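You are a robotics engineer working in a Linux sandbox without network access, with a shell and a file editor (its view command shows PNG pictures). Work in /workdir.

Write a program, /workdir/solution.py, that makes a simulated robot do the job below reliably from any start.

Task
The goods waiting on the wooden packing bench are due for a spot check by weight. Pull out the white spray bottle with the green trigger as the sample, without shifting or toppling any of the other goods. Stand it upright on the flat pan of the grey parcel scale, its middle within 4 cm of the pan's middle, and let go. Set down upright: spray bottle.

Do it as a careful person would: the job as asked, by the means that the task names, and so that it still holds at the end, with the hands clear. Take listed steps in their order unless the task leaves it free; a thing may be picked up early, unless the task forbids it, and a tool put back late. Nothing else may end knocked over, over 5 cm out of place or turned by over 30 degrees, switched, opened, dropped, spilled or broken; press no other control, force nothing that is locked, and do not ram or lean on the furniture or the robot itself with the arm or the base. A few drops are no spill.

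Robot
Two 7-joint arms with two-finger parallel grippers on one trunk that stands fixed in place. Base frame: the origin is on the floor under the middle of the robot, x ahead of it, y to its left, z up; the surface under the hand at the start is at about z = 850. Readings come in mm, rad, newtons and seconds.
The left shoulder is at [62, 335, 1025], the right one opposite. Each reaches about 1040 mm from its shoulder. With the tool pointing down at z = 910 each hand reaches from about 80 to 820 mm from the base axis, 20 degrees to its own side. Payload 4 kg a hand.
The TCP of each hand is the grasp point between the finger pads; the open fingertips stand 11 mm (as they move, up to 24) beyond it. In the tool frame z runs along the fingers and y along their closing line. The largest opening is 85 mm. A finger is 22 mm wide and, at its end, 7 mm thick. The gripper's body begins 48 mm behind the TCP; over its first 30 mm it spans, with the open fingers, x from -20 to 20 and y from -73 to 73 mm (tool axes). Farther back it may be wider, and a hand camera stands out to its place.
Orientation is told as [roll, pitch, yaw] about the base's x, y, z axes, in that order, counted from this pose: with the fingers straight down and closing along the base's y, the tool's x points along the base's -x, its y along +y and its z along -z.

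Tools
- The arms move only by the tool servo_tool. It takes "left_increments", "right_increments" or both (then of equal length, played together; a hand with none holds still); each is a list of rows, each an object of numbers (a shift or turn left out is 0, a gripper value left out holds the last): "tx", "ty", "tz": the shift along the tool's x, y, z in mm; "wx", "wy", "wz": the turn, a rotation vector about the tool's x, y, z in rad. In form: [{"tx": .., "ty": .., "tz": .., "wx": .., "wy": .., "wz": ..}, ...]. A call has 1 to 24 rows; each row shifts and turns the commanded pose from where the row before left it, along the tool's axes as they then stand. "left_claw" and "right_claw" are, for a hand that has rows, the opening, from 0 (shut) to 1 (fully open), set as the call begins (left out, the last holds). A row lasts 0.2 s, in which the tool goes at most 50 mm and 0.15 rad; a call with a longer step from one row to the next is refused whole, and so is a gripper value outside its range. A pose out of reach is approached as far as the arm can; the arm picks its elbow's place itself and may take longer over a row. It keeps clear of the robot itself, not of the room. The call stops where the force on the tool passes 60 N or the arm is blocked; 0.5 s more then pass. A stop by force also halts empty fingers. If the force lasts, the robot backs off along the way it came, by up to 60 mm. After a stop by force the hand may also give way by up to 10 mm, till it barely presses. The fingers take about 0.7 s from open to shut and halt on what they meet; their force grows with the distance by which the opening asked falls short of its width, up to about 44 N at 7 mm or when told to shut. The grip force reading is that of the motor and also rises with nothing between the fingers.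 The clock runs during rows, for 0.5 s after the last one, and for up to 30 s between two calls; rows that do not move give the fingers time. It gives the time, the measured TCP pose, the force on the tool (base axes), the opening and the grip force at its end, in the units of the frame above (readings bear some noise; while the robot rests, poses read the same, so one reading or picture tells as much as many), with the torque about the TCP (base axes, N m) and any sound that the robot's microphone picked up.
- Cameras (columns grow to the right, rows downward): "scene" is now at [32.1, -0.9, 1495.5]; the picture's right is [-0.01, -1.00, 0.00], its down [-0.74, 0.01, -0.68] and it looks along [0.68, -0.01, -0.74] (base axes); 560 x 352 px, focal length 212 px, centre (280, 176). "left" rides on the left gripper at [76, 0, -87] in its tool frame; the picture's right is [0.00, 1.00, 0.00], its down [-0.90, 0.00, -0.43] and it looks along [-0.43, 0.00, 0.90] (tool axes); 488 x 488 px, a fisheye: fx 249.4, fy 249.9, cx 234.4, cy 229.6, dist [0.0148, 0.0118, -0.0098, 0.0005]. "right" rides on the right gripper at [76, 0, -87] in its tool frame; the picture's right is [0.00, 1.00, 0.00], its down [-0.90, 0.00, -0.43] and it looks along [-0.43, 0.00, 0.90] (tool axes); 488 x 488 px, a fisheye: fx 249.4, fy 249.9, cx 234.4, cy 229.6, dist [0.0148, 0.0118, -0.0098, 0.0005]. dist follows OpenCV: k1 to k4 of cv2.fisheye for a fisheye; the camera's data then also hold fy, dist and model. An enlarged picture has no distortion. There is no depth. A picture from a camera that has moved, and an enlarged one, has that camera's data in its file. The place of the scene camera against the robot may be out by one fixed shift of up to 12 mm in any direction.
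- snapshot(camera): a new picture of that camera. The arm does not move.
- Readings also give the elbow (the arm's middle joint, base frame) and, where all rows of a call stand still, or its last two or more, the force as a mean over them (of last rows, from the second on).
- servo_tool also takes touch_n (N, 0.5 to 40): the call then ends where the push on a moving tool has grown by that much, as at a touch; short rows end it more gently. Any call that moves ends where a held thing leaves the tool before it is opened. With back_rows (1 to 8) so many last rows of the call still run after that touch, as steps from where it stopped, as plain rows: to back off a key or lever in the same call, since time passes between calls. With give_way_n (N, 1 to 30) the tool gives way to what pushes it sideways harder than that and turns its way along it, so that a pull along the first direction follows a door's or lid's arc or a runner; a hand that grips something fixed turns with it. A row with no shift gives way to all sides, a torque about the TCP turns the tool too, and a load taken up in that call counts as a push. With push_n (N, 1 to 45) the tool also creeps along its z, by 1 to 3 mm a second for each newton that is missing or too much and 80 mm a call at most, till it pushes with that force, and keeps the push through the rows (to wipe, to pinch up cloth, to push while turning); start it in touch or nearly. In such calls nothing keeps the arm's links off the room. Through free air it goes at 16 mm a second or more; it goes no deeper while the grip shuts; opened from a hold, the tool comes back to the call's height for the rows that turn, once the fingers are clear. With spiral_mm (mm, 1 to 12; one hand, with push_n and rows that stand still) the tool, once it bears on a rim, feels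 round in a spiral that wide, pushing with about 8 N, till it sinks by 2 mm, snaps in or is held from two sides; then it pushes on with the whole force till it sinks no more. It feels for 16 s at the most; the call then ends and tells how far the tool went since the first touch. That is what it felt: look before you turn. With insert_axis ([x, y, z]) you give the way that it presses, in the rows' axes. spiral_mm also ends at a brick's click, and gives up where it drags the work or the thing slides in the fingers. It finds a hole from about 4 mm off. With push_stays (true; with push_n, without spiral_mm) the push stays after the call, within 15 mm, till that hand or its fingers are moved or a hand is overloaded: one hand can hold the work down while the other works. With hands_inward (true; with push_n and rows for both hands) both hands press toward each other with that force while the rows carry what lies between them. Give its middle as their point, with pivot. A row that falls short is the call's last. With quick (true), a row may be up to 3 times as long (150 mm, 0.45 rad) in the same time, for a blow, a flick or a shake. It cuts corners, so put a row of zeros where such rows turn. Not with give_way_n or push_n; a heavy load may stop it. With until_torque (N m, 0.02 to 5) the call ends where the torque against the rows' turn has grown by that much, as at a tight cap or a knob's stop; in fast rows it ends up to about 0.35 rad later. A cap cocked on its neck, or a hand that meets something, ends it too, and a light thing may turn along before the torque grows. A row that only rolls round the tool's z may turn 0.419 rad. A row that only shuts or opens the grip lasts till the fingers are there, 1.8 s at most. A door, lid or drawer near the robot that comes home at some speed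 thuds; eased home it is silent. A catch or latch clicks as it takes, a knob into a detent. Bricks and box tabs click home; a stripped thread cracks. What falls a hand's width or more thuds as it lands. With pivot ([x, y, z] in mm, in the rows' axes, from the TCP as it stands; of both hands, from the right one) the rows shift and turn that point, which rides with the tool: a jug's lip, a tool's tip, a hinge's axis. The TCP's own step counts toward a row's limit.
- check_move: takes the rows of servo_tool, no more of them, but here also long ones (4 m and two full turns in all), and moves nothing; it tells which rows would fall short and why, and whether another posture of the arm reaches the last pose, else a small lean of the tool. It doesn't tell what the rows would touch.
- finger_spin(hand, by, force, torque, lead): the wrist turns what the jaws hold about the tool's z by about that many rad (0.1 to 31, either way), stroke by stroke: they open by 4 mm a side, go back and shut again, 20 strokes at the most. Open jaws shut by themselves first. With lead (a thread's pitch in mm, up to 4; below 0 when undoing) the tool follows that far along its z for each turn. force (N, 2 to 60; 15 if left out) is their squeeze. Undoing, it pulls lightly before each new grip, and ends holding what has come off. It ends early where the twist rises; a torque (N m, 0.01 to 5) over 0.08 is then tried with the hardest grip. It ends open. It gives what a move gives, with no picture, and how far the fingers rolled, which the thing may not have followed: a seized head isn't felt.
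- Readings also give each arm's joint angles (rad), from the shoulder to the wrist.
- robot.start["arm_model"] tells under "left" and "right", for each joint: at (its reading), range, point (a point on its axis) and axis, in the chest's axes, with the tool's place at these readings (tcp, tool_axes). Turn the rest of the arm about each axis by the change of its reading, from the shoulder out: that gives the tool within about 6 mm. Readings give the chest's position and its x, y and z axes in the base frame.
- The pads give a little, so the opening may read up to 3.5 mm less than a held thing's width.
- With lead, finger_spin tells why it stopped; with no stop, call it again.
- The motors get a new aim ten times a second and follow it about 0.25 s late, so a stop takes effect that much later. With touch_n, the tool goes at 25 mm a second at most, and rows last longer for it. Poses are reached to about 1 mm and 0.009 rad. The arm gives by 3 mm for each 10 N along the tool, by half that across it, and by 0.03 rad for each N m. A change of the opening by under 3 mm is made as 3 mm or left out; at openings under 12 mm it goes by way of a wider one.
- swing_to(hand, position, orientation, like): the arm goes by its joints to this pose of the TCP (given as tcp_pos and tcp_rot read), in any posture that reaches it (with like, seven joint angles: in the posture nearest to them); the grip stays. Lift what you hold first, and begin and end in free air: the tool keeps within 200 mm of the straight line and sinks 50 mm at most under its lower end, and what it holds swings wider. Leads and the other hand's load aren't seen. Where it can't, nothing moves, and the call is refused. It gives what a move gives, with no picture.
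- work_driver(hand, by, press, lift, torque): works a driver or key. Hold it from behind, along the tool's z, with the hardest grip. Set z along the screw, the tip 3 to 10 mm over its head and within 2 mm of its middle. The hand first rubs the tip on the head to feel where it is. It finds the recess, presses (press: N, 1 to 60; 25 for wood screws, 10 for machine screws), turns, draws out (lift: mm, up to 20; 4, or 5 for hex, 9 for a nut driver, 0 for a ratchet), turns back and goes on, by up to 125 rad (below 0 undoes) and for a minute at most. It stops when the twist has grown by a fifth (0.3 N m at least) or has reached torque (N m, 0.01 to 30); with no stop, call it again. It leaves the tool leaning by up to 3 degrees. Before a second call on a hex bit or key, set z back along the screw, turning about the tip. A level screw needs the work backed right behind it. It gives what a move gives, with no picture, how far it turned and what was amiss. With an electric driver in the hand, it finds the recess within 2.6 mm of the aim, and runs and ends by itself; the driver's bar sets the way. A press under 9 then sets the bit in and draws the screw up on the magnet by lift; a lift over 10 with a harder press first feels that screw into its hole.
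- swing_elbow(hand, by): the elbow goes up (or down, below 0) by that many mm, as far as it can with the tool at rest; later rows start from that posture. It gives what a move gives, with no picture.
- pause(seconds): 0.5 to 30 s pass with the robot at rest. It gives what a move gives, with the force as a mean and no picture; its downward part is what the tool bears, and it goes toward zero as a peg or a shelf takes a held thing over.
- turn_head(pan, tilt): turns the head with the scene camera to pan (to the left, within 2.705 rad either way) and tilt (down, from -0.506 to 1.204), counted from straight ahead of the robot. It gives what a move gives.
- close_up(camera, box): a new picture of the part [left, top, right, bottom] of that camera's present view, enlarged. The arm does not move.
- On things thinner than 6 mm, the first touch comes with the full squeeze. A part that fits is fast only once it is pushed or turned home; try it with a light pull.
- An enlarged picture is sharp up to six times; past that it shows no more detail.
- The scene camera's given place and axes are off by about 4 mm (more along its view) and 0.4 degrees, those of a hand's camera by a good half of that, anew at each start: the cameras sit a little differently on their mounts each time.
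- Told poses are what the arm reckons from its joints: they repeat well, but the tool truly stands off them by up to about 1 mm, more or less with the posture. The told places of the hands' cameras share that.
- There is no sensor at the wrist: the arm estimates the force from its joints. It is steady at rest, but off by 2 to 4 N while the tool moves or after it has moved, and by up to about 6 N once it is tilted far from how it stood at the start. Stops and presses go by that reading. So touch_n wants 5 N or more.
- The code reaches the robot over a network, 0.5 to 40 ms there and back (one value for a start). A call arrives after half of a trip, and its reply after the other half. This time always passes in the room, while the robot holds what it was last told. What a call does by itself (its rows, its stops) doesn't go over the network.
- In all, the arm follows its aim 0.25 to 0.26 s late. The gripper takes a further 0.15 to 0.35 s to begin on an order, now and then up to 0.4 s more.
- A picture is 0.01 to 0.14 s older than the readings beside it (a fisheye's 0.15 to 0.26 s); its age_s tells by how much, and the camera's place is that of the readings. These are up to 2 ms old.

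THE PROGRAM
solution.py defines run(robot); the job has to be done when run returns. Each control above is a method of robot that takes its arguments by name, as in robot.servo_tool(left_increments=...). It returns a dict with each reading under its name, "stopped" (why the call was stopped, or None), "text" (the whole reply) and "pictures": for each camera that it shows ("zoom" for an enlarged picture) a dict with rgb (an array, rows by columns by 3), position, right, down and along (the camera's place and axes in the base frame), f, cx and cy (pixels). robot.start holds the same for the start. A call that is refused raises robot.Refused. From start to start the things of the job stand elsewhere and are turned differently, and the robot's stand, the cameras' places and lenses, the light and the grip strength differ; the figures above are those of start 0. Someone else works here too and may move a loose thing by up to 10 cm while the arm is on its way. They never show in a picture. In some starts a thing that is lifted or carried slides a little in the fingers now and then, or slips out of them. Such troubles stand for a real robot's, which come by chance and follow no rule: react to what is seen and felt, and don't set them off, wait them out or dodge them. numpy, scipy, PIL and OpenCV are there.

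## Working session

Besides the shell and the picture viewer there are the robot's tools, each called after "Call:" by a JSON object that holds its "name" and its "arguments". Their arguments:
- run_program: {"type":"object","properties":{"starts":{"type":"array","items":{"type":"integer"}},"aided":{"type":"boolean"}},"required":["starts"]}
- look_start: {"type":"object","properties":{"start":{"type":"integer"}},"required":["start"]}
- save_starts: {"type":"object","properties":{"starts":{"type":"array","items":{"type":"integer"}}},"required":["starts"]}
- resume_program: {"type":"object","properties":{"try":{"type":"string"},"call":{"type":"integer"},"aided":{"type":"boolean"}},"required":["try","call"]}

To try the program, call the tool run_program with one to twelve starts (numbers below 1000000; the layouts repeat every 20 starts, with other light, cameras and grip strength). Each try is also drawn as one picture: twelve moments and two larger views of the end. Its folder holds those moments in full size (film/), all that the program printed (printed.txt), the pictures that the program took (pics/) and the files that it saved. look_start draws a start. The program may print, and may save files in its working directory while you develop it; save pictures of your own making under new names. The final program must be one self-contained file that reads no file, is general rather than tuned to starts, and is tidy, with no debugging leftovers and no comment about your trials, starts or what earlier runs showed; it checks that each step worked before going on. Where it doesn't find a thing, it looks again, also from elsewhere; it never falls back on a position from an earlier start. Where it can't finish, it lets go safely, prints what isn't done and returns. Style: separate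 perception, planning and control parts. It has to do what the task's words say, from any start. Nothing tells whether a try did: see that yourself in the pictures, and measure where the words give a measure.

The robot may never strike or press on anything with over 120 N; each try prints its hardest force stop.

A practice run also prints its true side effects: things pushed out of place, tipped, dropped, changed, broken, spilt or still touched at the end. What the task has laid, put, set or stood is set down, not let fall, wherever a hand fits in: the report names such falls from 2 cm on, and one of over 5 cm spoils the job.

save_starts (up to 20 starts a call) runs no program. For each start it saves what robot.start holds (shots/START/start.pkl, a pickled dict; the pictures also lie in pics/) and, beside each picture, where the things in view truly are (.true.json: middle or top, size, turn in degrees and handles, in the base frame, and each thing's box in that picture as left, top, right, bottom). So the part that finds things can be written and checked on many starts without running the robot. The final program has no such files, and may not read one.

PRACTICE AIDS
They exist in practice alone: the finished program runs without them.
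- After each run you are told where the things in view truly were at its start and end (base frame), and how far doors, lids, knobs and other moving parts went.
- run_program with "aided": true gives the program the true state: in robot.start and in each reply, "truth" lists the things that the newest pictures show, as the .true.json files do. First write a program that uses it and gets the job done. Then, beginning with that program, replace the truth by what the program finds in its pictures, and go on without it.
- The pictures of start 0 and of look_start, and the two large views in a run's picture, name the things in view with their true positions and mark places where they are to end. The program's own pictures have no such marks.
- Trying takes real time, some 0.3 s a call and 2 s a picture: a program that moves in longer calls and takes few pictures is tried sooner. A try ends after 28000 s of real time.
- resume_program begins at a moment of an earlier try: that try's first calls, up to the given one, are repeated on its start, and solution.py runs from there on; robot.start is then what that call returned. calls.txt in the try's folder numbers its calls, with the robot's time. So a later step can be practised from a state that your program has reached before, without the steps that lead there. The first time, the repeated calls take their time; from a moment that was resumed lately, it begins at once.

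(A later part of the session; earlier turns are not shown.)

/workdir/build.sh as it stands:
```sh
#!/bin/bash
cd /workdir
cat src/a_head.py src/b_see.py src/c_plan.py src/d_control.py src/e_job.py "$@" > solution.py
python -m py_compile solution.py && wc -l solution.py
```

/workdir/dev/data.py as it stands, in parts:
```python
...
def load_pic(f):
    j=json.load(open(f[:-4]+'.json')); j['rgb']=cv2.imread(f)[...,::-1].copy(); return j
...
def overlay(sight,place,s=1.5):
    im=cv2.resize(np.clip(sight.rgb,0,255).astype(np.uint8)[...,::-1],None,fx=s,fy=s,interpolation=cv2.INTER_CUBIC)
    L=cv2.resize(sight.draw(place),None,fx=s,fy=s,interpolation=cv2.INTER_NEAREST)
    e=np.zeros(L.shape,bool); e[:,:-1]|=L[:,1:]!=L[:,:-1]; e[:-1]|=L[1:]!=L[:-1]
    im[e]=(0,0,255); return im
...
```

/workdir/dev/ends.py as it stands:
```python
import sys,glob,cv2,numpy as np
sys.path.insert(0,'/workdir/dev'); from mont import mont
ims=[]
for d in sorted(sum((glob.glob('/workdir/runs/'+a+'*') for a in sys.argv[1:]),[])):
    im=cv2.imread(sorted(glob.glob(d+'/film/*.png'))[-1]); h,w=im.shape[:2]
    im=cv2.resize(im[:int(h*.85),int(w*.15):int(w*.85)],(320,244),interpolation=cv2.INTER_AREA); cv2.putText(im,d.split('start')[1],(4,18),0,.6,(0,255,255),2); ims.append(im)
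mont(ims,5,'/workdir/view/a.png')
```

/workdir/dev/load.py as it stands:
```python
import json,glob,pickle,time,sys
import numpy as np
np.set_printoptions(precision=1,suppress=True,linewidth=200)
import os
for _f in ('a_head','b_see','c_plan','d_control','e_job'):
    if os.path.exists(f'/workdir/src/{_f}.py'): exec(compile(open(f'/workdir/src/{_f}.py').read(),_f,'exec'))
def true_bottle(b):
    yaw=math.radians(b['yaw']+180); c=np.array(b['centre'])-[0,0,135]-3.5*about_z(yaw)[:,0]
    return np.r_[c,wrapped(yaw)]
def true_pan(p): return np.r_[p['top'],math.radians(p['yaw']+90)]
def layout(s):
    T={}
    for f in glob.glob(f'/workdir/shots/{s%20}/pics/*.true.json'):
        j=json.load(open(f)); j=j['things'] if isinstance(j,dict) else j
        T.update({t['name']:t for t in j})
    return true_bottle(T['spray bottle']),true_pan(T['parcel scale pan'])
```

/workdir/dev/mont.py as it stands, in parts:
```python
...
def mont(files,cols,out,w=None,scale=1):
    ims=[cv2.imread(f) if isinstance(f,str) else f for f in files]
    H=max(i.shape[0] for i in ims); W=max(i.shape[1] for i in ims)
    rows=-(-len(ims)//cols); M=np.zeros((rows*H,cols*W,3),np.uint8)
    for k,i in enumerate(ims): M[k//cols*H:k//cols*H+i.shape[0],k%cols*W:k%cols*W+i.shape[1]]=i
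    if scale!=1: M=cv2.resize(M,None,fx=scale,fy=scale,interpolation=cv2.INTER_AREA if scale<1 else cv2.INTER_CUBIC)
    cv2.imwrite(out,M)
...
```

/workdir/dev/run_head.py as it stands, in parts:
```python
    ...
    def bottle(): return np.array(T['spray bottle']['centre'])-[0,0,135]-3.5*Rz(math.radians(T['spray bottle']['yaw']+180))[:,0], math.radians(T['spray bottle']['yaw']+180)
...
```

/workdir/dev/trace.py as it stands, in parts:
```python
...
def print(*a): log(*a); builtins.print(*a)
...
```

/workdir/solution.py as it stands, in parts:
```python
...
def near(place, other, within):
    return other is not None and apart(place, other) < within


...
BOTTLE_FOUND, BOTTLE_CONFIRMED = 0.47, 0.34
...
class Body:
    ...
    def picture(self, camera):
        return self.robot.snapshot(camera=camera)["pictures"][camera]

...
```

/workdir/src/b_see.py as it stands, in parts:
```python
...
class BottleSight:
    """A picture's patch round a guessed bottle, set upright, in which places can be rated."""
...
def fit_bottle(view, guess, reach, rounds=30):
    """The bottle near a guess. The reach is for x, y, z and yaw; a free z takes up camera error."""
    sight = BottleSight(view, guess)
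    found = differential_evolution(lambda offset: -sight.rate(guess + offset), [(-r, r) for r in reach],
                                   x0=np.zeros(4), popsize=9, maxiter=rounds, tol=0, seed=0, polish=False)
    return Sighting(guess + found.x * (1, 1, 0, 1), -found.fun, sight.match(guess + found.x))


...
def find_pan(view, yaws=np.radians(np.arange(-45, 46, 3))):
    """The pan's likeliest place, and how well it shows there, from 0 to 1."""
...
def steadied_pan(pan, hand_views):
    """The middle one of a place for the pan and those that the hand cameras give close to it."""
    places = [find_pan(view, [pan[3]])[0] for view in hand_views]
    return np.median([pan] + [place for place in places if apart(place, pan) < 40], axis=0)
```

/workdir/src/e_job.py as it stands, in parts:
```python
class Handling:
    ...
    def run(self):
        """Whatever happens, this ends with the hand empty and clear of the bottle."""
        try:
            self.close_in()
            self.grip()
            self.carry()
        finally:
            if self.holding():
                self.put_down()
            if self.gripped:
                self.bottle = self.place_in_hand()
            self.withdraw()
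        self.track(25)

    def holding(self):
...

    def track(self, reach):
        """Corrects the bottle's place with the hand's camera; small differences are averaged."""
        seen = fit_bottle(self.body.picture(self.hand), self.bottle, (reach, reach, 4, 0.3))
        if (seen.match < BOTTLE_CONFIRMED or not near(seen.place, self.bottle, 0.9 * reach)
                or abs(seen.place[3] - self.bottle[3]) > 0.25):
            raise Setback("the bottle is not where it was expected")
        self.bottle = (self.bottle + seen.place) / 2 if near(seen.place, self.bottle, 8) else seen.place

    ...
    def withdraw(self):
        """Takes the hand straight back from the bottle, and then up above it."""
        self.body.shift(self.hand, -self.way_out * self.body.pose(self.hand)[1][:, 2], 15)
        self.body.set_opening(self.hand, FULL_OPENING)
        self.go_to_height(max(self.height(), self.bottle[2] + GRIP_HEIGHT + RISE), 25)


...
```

View /workdir/runs/020_start1007/film.png

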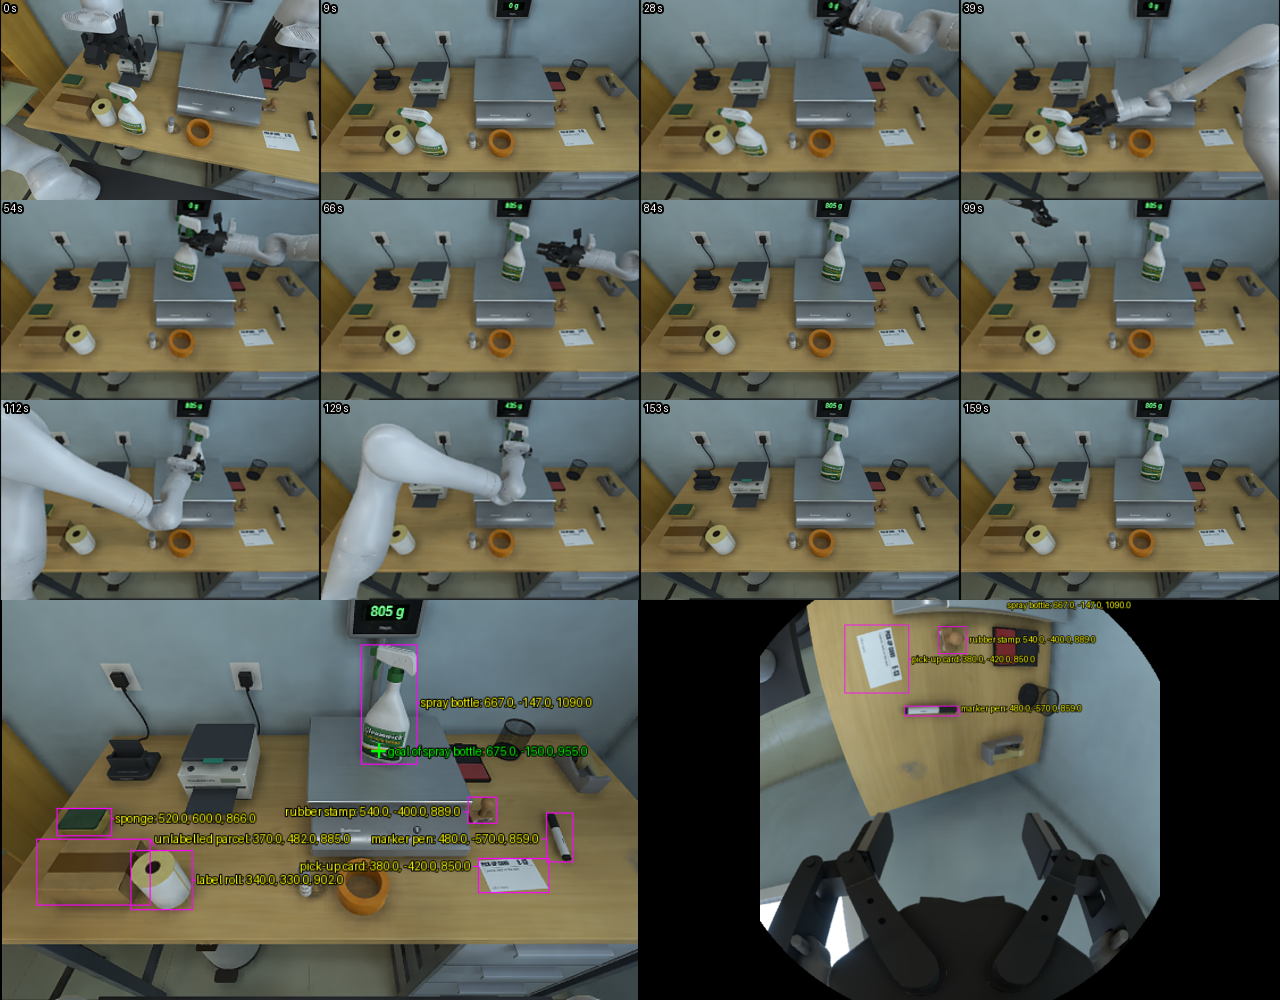

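```bash
cd /workdir && cat > dev/t23.py <<'EOF'
exec(open('/workdir/dev/load.py').read()); exec(open('/workdir/dev/data.py').read())
d='/workdir/runs/020_start1007/pics/'; L=lambda n:load_pic(d+n+'.png')
p,r=find_pan(L('006_scene')); print(p,r,steadied_pan(p,[L('000_left'),L('000_right')])); print(find_pan(L('049_scene')))
v=L('042_right'); a=np.array(v['along']); hd=math.atan2(a[1],a[0]); print('heading',math.degrees(hd),'expected yaw',math.degrees(hd)-24)
ims=[]
for n,g,reach in (('042_right',[672,-148,955,hd-math.radians(24)],(25,25,4,.3)),('042_right',[672,-148,955,hd-math.radians(24)],(30,30,4,.7)),('052_zoom',[660,-148,955,1.1],(30,30,14,.4)),('058_left',[672,-148,955,1.1],(45,45,4,.4)),('090_zoom',[660,-148,955,1.1],(30,30,14,.4))):
    g=np.array(g,float); s=fit_bottle(L(n),g,reach); print(n,s.place[:3],math.degrees(s.place[3]),s.match); ims.append(overlay(BottleSight(L(n),g),s.place,1))
mont(ims,5,'/workdir/view/a.png')
EOF
python dev/t23.py
```

```text
[ 665. -159.  955.    0.] 0.74617517 [ 668. -150.  955.    0.]
(array([ 665., -159.,  955.,    0.]), np.float32(0.59049094))
heading 66.78211769641197 expected yaw 42.78211769641197
042_right [ 668.8 -148.4  955. ] 57.576249571797675 0.5721809
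042_right [ 668.7 -148.6  955. ] 57.72789924906625 0.5868136
052_zoom [ 638.6 -158.2  955. ] 59.414312831236664 0.75379837
058_left [ 663.8 -152.2  955. ] 58.004190483322404 0.77796197
090_zoom [ 641.6 -154.8  955. ] 68.87121190371477 0.7598663
```

```bash
cd /workdir && python - <<'EOF'
p='src/e_job.py'; s=open(p).read()
s=s.replace("            self.withdraw()\n        self.track(25)\n","            self.withdraw()\n        self.track(30, turn=0.8)\n")
s=s.replace('''    def track(self, reach):
        """Corrects the bottle's place with the hand's camera; small differences are averaged."""
        seen = fit_bottle(self.body.picture(self.hand), self.bottle, (reach, reach, 4, 0.3))
        if (seen.match < BOTTLE_CONFIRMED or not near(seen.place, self.bottle, 0.9 * reach)
                or abs(seen.place[3] - self.bottle[3]) > 0.25):
''','''    def track(self, reach, turn=0.3):
        """Corrects the bottle's place with the hand's camera; small differences are averaged."""
        seen = fit_bottle(self.body.picture(self.hand), self.bottle, (reach, reach, 4, turn))
        if (seen.match < BOTTLE_CONFIRMED or not near(seen.place, self.bottle, 0.9 * reach)
                or abs(seen.place[3] - self.bottle[3]) > 0.85 * turn):
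''')
open(p,'w').write(s)
EOF
./build.sh; grep -n "track" solution.py; md5sum solution.py
```

```text
787 solution.py
600:        self.track(30, turn=0.8)
626:    def track(self, reach, turn=0.3):
636:        self.track(45)
638:        self.track(25)
643:            self.track(18)
ea79c296099d7907c055a6c663aca7d8  solution.py
```

Call:
{"name": "run_program", "arguments": {"starts": [1010,1011,1012,1013,1014,1015,1016,1017,1018,1019]}}

```text
start 1010: the program ran to its end; ended at 74 s after 37 calls; force stops 0; side effects: none; picture: runs/021_start1010/film.png
truly, at the start (base frame, mm): spray bottle middle [439.0, 85.0, 985.0], turned -51.0 degrees; parcel scale pan top [675.0, -200.0, 955.0], turned -90.0 degrees; spray bottle trigger middle [416.0, 113.0, 1075.0], turned to -0.0 degrees (shut 0.0, open 20.0); parcel scale tare button middle [456.0, -260.0, 914.0], slid to -0.0 (shut 0.0, open 2.0); packing tape roll middle [340.0, -130.0, 874.0], turned -90.0 degrees; label roll middle [340.0, 280.0, 902.0], turned -90.0 degrees; glue stick middle [340.0, -10.0, 898.0], turned -90.0 degrees; print key middle [622.0, 175.0, 951.0], slid to -0.0 (shut 0.0, open 2.0); printer power key middle [622.0, 285.0, 951.0], slid to -0.0 (shut 0.0, open 2.0); parcel scale middle [655.0, -200.0, 1060.0], turned -90.0 degrees; pick-up card middle [380.0, -470.0, 850.0], turned -86.0 degrees
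truly, at the end (base frame, mm): spray bottle middle [673.0, -193.0, 1090.0], turned -105.0 degrees; parcel scale pan top [675.0, -200.0, 955.0], turned -90.0 degrees; unlabelled parcel middle [370.0, 432.0, 885.0], turned -90.0 degrees; pick-up card middle [380.0, -470.0, 850.0], turned -86.0 degrees; sponge middle [520.0, 550.0, 866.0]; rubber stamp middle [540.0, -450.0, 889.0], turned -82.0 degrees; label roll middle [340.0, 280.0, 902.0], turned -90.0 degrees; marker pen middle [480.0, -620.0, 859.0], turned -10.0 degrees
truly, parts that move: spray bottle trigger turns from 0 (shut) to 20 (open) degrees: -0 at the start, -0 to -0 on the way, -0 at the end; parcel scale tare button slides from 0 (shut) to 2 (open) mm: -0 at the start, -0 to -0 on the way, -0 at the end; print key slides from 0 (shut) to 2 (open) mm: -0 at the start, -0 to -0 on the way, -0 at the end; printer power key slides from 0 (shut) to 2 (open) mm: -0 at the start, -0 to -0 on the way, -0 at the end; printer lid turns from 0 (shut) to 100 (open) degrees: -0 at the start, -0 to -0 on the way, -0 at the end; ink pad lid turns from 0 (shut) to 170 (open) degrees: 170 at the start, 170 to 170 on the way, 170 at the end
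Done: the spray bottle stands on the middle of the pan.

start 1011: the program ran to its end; ended at 79 s after 38 calls; force stops 0; side effects: none; picture: runs/021_start1011/film.png
truly, at the start (base frame, mm): spray bottle middle [418.0, 144.0, 985.0], turned 169.0 degrees; parcel scale pan top [725.0, -200.0, 955.0], turned -90.0 degrees; spray bottle trigger middle [454.0, 137.0, 1075.0], turned to -0.0 degrees (shut 0.0, open 20.0); glue stick middle [390.0, -10.0, 898.0], turned -90.0 degrees; packing tape roll middle [390.0, -130.0, 874.0], turned -90.0 degrees; parcel scale tare button middle [506.0, -260.0, 914.0], slid to -0.0 (shut 0.0, open 2.0); label roll middle [390.0, 280.0, 902.0], turned -90.0 degrees; print key middle [672.0, 175.0, 951.0], slid to -0.0 (shut 0.0, open 2.0); printer power key middle [672.0, 285.0, 951.0], slid to -0.0 (shut 0.0, open 2.0)
truly, at the end (base frame, mm): spray bottle middle [725.0, -194.0, 1090.0], turned -154.0 degrees; parcel scale pan top [725.0, -200.0, 955.0], turned -90.0 degrees; unlabelled parcel middle [420.0, 432.0, 885.0], turned -90.0 degrees; pick-up card middle [430.0, -470.0, 850.0], turned -86.0 degrees; label roll middle [390.0, 280.0, 902.0], turned -90.0 degrees
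truly, parts that move: spray bottle trigger turns from 0 (shut) to 20 (open) degrees: -0 at the start, -0 to -0 on the way, -0 at the end; parcel scale tare button slides from 0 (shut) to 2 (open) mm: -0 at the start, -0 to -0 on the way, -0 at the end; print key slides from 0 (shut) to 2 (open) mm: -0 at the start, -0 to -0 on the way, -0 at the end; printer power key slides from 0 (shut) to 2 (open) mm: -0 at the start, -0 to -0 on the way, -0 at the end; printer lid turns from 0 (shut) to 100 (open) degrees: -0 at the start, -0 to -0 on the way, -0 at the end; ink pad lid turns from 0 (shut) to 170 (open) degrees: 170 at the start, 170 to 170 on the way, 170 at the end
Done: the spray bottle stands on the middle of the pan.

start 1012: the program ran to its end; ended at 78 s after 38 calls; force stops 0; side effects: none; picture: runs/021_start1012/film.png
truly, at the start (base frame, mm): spray bottle middle [308.0, 233.0, 985.0], turned -4.0 degrees; parcel scale pan top [675.0, -100.0, 955.0], turned -90.0 degrees; spray bottle trigger middle [271.0, 235.0, 1075.0], turned to -0.0 degrees (shut 0.0, open 20.0); glue stick middle [340.0, 90.0, 898.0], turned -90.0 degrees; parcel scale tare button middle [456.0, -160.0, 914.0], slid to -0.0 (shut 0.0, open 2.0); packing tape roll middle [340.0, -30.0, 874.0], turned -90.0 degrees; label roll middle [340.0, 380.0, 902.0], turned -90.0 degrees; print key middle [622.0, 275.0, 951.0], slid to -0.0 (shut 0.0, open 2.0); parcel scale middle [655.0, -100.0, 1060.0], turned -90.0 degrees
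truly, at the end (base frame, mm): spray bottle middle [666.0, -99.0, 1090.0], turned 14.0 degrees; unlabelled parcel middle [370.0, 532.0, 885.0], turned -90.0 degrees; label roll middle [340.0, 380.0, 902.0], turned -90.0 degrees; marker pen middle [480.0, -520.0, 859.0], turned -10.0 degrees
truly, parts that move: spray bottle trigger turns from 0 (shut) to 20 (open) degrees: -0 at the start, -0 to -0 on the way, -0 at the end; parcel scale tare button slides from 0 (shut) to 2 (open) mm: -0 at the start, -0 to -0 on the way, -0 at the end; print key slides from 0 (shut) to 2 (open) mm: -0 at the start, -0 to -0 on the way, -0 at the end; printer power key slides from 0 (shut) to 2 (open) mm: -0 at the start, -0 to -0 on the way, -0 at the end; printer lid turns from 0 (shut) to 100 (open) degrees: -0 at the start, -0 to -0 on the way, -0 at the end; ink pad lid turns from 0 (shut) to 170 (open) degrees: 170 at the start, 170 to 170 on the way, 170 at the end
Done: the spray bottle stands on the middle of the pan.

start 1013: the program ran to its end; ended at 79 s after 39 calls; force stops 0; side effects: none; picture: runs/021_start1013/film.png
truly, at the start (base frame, mm): spray bottle middle [436.0, 128.0, 985.0], turned 39.0 degrees; parcel scale pan top [725.0, -200.0, 955.0], turned -90.0 degrees; spray bottle trigger middle [408.0, 105.0, 1075.0], turned to -0.0 degrees (shut 0.0, open 20.0); glue stick middle [390.0, -10.0, 898.0], turned -90.0 degrees; packing tape roll middle [390.0, -130.0, 874.0], turned -90.0 degrees; label roll middle [390.0, 280.0, 902.0], turned -90.0 degrees; parcel scale tare button middle [506.0, -260.0, 914.0], slid to -0.0 (shut 0.0, open 2.0); print key middle [672.0, 175.0, 951.0], slid to -0.0 (shut 0.0, open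 2.0)
truly, at the end (base frame, mm): spray bottle middle [718.0, -191.0, 1090.0], turned -28.0 degrees; parcel scale pan top [725.0, -200.0, 955.0], turned -90.0 degrees; unlabelled parcel middle [420.0, 432.0, 885.0], turned -90.0 degrees; pick-up card middle [430.0, -470.0, 850.0], turned -86.0 degrees; label roll middle [390.0, 280.0, 902.0], turned -90.0 degrees
truly, parts that move: spray bottle trigger turns from 0 (shut) to 20 (open) degrees: -0 at the start, -0 to -0 on the way, -0 at the end; parcel scale tare button slides from 0 (shut) to 2 (open) mm: -0 at the start, -0 to -0 on the way, -0 at the end; print key slides from 0 (shut) to 2 (open) mm: -0 at the start, -0 to -0 on the way, -0 at the end; printer lid turns from 0 (shut) to 100 (open) degrees: -0 at the start, -0 to -0 on the way, -0 at the end; printer power key slides from 0 (shut) to 2 (open) mm: -0 at the start, -0 to -0 on the way, -0 at the end; ink pad lid turns from 0 (shut) to 170 (open) degrees: 170 at the start, 170 to 170 on the way, 170 at the end
Done: the spray bottle stands on the middle of the pan.

start 1014: the program ran to its end; ended at 82 s after 41 calls; force stops 0; side effects: none; picture: runs/021_start1014/film.png
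truly, at the start (base frame, mm): spray bottle middle [425.0, 66.0, 985.0], turned 172.0 degrees; parcel scale pan top [675.0, -200.0, 955.0], turned -90.0 degrees; spray bottle trigger middle [462.0, 61.0, 1075.0], turned to -0.0 degrees (shut 0.0, open 20.0); parcel scale tare button middle [456.0, -260.0, 914.0], slid to -0.0 (shut 0.0, open 2.0); glue stick middle [340.0, -10.0, 898.0], turned -90.0 degrees; packing tape roll middle [340.0, -130.0, 874.0], turned -90.0 degrees; label roll middle [340.0, 280.0, 902.0], turned -90.0 degrees; print key middle [622.0, 175.0, 951.0], slid to -0.0 (shut 0.0, open 2.0); pick-up card middle [380.0, -470.0, 850.0], turned -86.0 degrees; rubber stamp middle [540.0, -450.0, 889.0], turned -82.0 degrees; parcel scale middle [655.0, -200.0, 1060.0], turned -90.0 degrees; printer power key middle [622.0, 285.0, 951.0], slid to -0.0 (shut 0.0, open 2.0)
truly, at the end (base frame, mm): spray bottle middle [678.0, -204.0, 1090.0], turned 179.0 degrees; parcel scale pan top [675.0, -200.0, 955.0], turned -90.0 degrees; unlabelled parcel middle [370.0, 433.0, 885.0], turned -90.0 degrees; pick-up card middle [380.0, -470.0, 850.0], turned -86.0 degrees; sponge middle [520.0, 550.0, 866.0]; rubber stamp middle [540.0, -450.0, 889.0], turned -82.0 degrees; label roll middle [340.0, 280.0, 902.0], turned -90.0 degrees; marker pen middle [480.0, -620.0, 859.0], turned -10.0 degrees
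truly, parts that move: spray bottle trigger turns from 0 (shut) to 20 (open) degrees: -0 at the start, -0 to -0 on the way, -0 at the end; parcel scale tare button slides from 0 (shut) to 2 (open) mm: -0 at the start, -0 to -0 on the way, -0 at the end; print key slides from 0 (shut) to 2 (open) mm: -0 at the start, -0 to -0 on the way, -0 at the end; printer power key slides from 0 (shut) to 2 (open) mm: -0 at the start, -0 to -0 on the way, -0 at the end; printer lid turns from 0 (shut) to 100 (open) degrees: -0 at the start, -0 to -0 on the way, -0 at the end; ink pad lid turns from 0 (shut) to 170 (open) degrees: 170 at the start, 170 to 170 on the way, 170 at the end
Done: the spray bottle stands on the middle of the pan.

start 1015: the program ran to its end; ended at 78 s after 37 calls; force stops 0; side effects: none; picture: runs/021_start1015/film.png
truly, at the start (base frame, mm): spray bottle middle [415.0, 241.0, 985.0], turned -95.0 degrees; parcel scale pan top [725.0, -100.0, 955.0], turned -90.0 degrees; spray bottle trigger middle [419.0, 278.0, 1075.0], turned to -0.0 degrees (shut 0.0, open 20.0); glue stick middle [390.0, 90.0, 898.0], turned -90.0 degrees; parcel scale tare button middle [506.0, -160.0, 914.0], slid to -0.0 (shut 0.0, open 2.0); packing tape roll middle [390.0, -30.0, 874.0], turned -90.0 degrees; label roll middle [390.0, 380.0, 902.0], turned -90.0 degrees; print key middle [672.0, 275.0, 951.0], slid to -0.0 (shut 0.0, open 2.0); pick-up card middle [430.0, -370.0, 850.0], turned -86.0 degrees
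truly, at the end (base frame, mm): spray bottle middle [728.0, -96.0, 1090.0], turned -137.0 degrees; parcel scale pan top [725.0, -100.0, 955.0], turned -90.0 degrees; unlabelled parcel middle [420.0, 532.0, 885.0], turned -90.0 degrees; label roll middle [390.0, 380.0, 902.0], turned -90.0 degrees; marker pen middle [530.0, -520.0, 859.0], turned -10.0 degrees
truly, parts that move: spray bottle trigger turns from 0 (shut) to 20 (open) degrees: -0 at the start, -0 to -0 on the way, -0 at the end; parcel scale tare button slides from 0 (shut) to 2 (open) mm: -0 at the start, -0 to -0 on the way, -0 at the end; print key slides from 0 (shut) to 2 (open) mm: -0 at the start, -0 to -0 on the way, -0 at the end; printer power key slides from 0 (shut) to 2 (open) mm: -0 at the start, -0 to -0 on the way, -0 at the end; printer lid turns from 0 (shut) to 100 (open) degrees: -0 at the start, -0 to -0 on the way, -0 at the end; ink pad lid turns from 0 (shut) to 170 (open) degrees: 170 at the start, 170 to 170 on the way, 170 at the end
Done: the spray bottle stands on the middle of the pan.

start 1016: the program ran to its end; ended at 78 s after 39 calls; force stops 0; side effects: none; picture: runs/021_start1016/film.png
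truly, at the start (base frame, mm): spray bottle middle [363.0, 244.0, 985.0], turned 49.0 degrees; parcel scale pan top [675.0, -100.0, 955.0], turned -90.0 degrees; spray bottle trigger middle [340.0, 216.0, 1075.0], turned to -0.0 degrees (shut 0.0, open 20.0); glue stick middle [340.0, 90.0, 898.0], turned -90.0 degrees; parcel scale tare button middle [456.0, -160.0, 914.0], slid to -0.0 (shut 0.0, open 2.0); packing tape roll middle [340.0, -30.0, 874.0], turned -90.0 degrees; label roll middle [340.0, 380.0, 902.0], turned -90.0 degrees; print key middle [622.0, 275.0, 951.0], slid to -0.0 (shut 0.0, open 2.0); parcel scale middle [655.0, -100.0, 1060.0], turned -90.0 degrees; printer power key middle [622.0, 385.0, 951.0], slid to -0.0 (shut 0.0, open 2.0)
truly, at the end (base frame, mm): spray bottle middle [669.0, -98.0, 1090.0], turned 87.0 degrees; parcel scale pan top [675.0, -100.0, 955.0], turned -90.0 degrees; unlabelled parcel middle [370.0, 532.0, 885.0], turned -90.0 degrees; label roll middle [340.0, 380.0, 902.0], turned -90.0 degrees; marker pen middle [480.0, -520.0, 859.0], turned -10.0 degrees
truly, parts that move: spray bottle trigger turns from 0 (shut) to 20 (open) degrees: -0 at the start, -0 to -0 on the way, -0 at the end; parcel scale tare button slides from 0 (shut) to 2 (open) mm: -0 at the start, -0 to -0 on the way, -0 at the end; print key slides from 0 (shut) to 2 (open) mm: -0 at the start, -0 to -0 on the way, -0 at the end; printer power key slides from 0 (shut) to 2 (open) mm: -0 at the start, -0 to -0 on the way, -0 at the end; printer lid turns from 0 (shut) to 100 (open) degrees: -0 at the start, -0 to -0 on the way, -0 at the end; ink pad lid turns from 0 (shut) to 170 (open) degrees: 170 at the start, 170 to 170 on the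 way, 170 at the end
Done: the spray bottle stands on the middle of the pan.

start 1017: the program ran to its end; ended at 76 s after 38 calls; force stops 0; side effects: none; picture: runs/021_start1017/film.png
truly, at the start (base frame, mm): spray bottle middle [298.0, 177.0, 985.0], turned 51.0 degrees; parcel scale pan top [675.0, -100.0, 955.0], turned -90.0 degrees; spray bottle trigger middle [276.0, 148.0, 1075.0], turned to -0.0 degrees (shut 0.0, open 20.0); glue stick middle [340.0, 90.0, 898.0], turned -90.0 degrees; parcel scale tare button middle [456.0, -160.0, 914.0], slid to -0.0 (shut 0.0, open 2.0); packing tape roll middle [340.0, -30.0, 874.0], turned -90.0 degrees; label roll middle [340.0, 380.0, 902.0], turned -90.0 degrees; print key middle [622.0, 275.0, 951.0], slid to -0.0 (shut 0.0, open 2.0); parcel scale middle [655.0, -100.0, 1060.0], turned -90.0 degrees; printer power key middle [622.0, 385.0, 951.0], slid to -0.0 (shut 0.0, open 2.0)
truly, at the end (base frame, mm): spray bottle middle [676.0, -93.0, 1090.0], turned -18.0 degrees; unlabelled parcel middle [370.0, 532.0, 885.0], turned -90.0 degrees; label roll middle [340.0, 380.0, 902.0], turned -90.0 degrees; marker pen middle [480.0, -520.0, 859.0], turned -10.0 degrees
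truly, parts that move: spray bottle trigger turns from 0 (shut) to 20 (open) degrees: -0 at the start, -0 to -0 on the way, -0 at the end; parcel scale tare button slides from 0 (shut) to 2 (open) mm: -0 at the start, -0 to -0 on the way, -0 at the end; print key slides from 0 (shut) to 2 (open) mm: -0 at the start, -0 to -0 on the way, -0 at the end; printer power key slides from 0 (shut) to 2 (open) mm: -0 at the start, -0 to -0 on the way, -0 at the end; printer lid turns from 0 (shut) to 100 (open) degrees: -0 at the start, -0 to -0 on the way, -0 at the end; ink pad lid turns from 0 (shut) to 170 (open) degrees: 170 at the start, 170 to 170 on the way, 170 at the end
Done: the spray bottle stands on the middle of the pan.

start 1018: the program ran to its end; ended at 77 s after 39 calls; force stops 0; side effects: none; picture: runs/021_start1018/film.png
truly, at the start (base frame, mm): spray bottle middle [234.0, 116.0, 985.0], turned -121.0 degrees; parcel scale pan top [625.0, -200.0, 955.0], turned -90.0 degrees; spray bottle trigger middle [253.0, 147.0, 1075.0], turned to -0.0 degrees (shut 0.0, open 20.0); parcel scale tare button middle [406.0, -260.0, 914.0], slid to -0.0 (shut 0.0, open 2.0); packing tape roll middle [290.0, -130.0, 874.0], turned -90.0 degrees; glue stick middle [290.0, -10.0, 898.0], turned -90.0 degrees; print key middle [572.0, 175.0, 951.0], slid to -0.0 (shut 0.0, open 2.0); label roll middle [290.0, 280.0, 902.0], turned -90.0 degrees; printer power key middle [572.0, 285.0, 951.0], slid to -0.0 (shut 0.0, open 2.0); parcel scale middle [605.0, -200.0, 1060.0], turned -90.0 degrees; printer lid middle [671.0, 230.0, 958.0], turned to -0.0 degrees (shut 0.0, open 100.0); label printer middle [606.0, 230.0, 900.0], turned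 -90.0 degrees; rubber stamp middle [490.0, -450.0, 889.0], turned -82.0 degrees; pick-up card middle [330.0, -470.0, 850.0], turned -86.0 degrees
truly, at the end (base frame, mm): spray bottle middle [632.0, -203.0, 1090.0], turned 162.0 degrees; parcel scale pan top [625.0, -200.0, 955.0], turned -90.0 degrees; unlabelled parcel middle [320.0, 433.0, 885.0], turned -90.0 degrees; rubber stamp middle [490.0, -450.0, 889.0], turned -82.0 degrees; sponge middle [470.0, 550.0, 866.0]; pick-up card middle [330.0, -470.0, 850.0], turned -86.0 degrees; marker pen middle [430.0, -620.0, 859.0], turned -10.0 degrees; parcel scale tare button middle [406.0, -260.0, 914.0], slid to -0.0 (shut 0.0, open 2.0); label roll middle [290.0, 280.0, 902.0], turned -90.0 degrees
truly, parts that move: spray bottle trigger turns from 0 (shut) to 20 (open) degrees: -0 at the start, -0 to -0 on the way, -0 at the end; parcel scale tare button slides from 0 (shut) to 2 (open) mm: -0 at the start, -0 to -0 on the way, -0 at the end; print key slides from 0 (shut) to 2 (open) mm: -0 at the start, -0 to -0 on the way, -0 at the end; printer power key slides from 0 (shut) to 2 (open) mm: -0 at the start, -0 to -0 on the way, -0 at the end; printer lid turns from 0 (shut) to 100 (open) degrees: -0 at the start, -0 to -0 on the way, -0 at the end; ink pad lid turns from 0 (shut) to 170 (open) degrees: 170 at the start, 170 to 170 on the way, 170 at the end
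Done: the spray bottle stands on the middle of the pan.

start 1019: the program ran to its end; ended at 82 s after 40 calls; force stops 0; side effects: none; picture: runs/021_start1019/film.png
truly, at the start (base frame, mm): spray bottle middle [268.0, 176.0, 985.0], turned 153.0 degrees; parcel scale pan top [625.0, -200.0, 955.0], turned -90.0 degrees; spray bottle trigger middle [301.0, 159.0, 1075.0], turned to -0.0 degrees (shut 0.0, open 20.0); parcel scale tare button middle [406.0, -260.0, 914.0], slid to -0.0 (shut 0.0, open 2.0); glue stick middle [290.0, -10.0, 898.0], turned -90.0 degrees; packing tape roll middle [290.0, -130.0, 874.0], turned -90.0 degrees; print key middle [572.0, 175.0, 951.0], slid to -0.0 (shut 0.0, open 2.0); label roll middle [290.0, 280.0, 902.0], turned -90.0 degrees; printer power key middle [572.0, 285.0, 951.0], slid to -0.0 (shut 0.0, open 2.0); parcel scale middle [605.0, -200.0, 1060.0], turned -90.0 degrees; printer lid middle [671.0, 230.0, 958.0], turned to -0.0 degrees (shut 0.0, open 100.0); label printer middle [606.0, 230.0, 900.0], turned -90.0 degrees
truly, at the end (base frame, mm): spray bottle middle [625.0, -207.0, 1090.0], turned 176.0 degrees; parcel scale pan top [625.0, -200.0, 955.0], turned -90.0 degrees; unlabelled parcel middle [320.0, 432.0, 885.0], turned -90.0 degrees; rubber stamp middle [490.0, -450.0, 889.0], turned -82.0 degrees; sponge middle [470.0, 550.0, 866.0]; pick-up card middle [330.0, -470.0, 850.0], turned -86.0 degrees; marker pen middle [430.0, -620.0, 859.0], turned -10.0 degrees; spray bottle trigger middle [662.0, -209.0, 1180.0], turned to -0.0 degrees (shut 0.0, open 20.0); parcel scale tare button middle [406.0, -260.0, 914.0], slid to -0.0 (shut 0.0, open 2.0); printer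 power key middle [572.0, 285.0, 951.0], slid to -0.0 (shut 0.0, open 2.0); label roll middle [290.0, 280.0, 902.0], turned -90.0 degrees
truly, parts that move: spray bottle trigger turns from 0 (shut) to 20 (open) degrees: -0 at the start, -0 to -0 on the way, -0 at the end; parcel scale tare button slides from 0 (shut) to 2 (open) mm: -0 at the start, -0 to -0 on the way, -0 at the end; print key slides from 0 (shut) to 2 (open) mm: -0 at the start, -0 to -0 on the way, -0 at the end; printer power key slides from 0 (shut) to 2 (open) mm: -0 at the start, -0 to -0 on the way, -0 at the end; printer lid turns from 0 (shut) to 100 (open) degrees: -0 at the start, -0 to -0 on the way, -0 at the end; ink pad lid turns from 0 (shut) to 170 (open) degrees: 170 at the start, 170 to 170 on the way, 170 at the end
Done: the spray bottle stands on the middle of the pan.
```

```bash
cd /workdir && md5sum solution.py && wc -l solution.py && python dev/ends.py 021 && ls
```

```text
ea79c296099d7907c055a6c663aca7d8  solution.py
787 solution.py
__pycache__
build.sh
dev
pics
runs
shots
solution.py
src
start0
view
```

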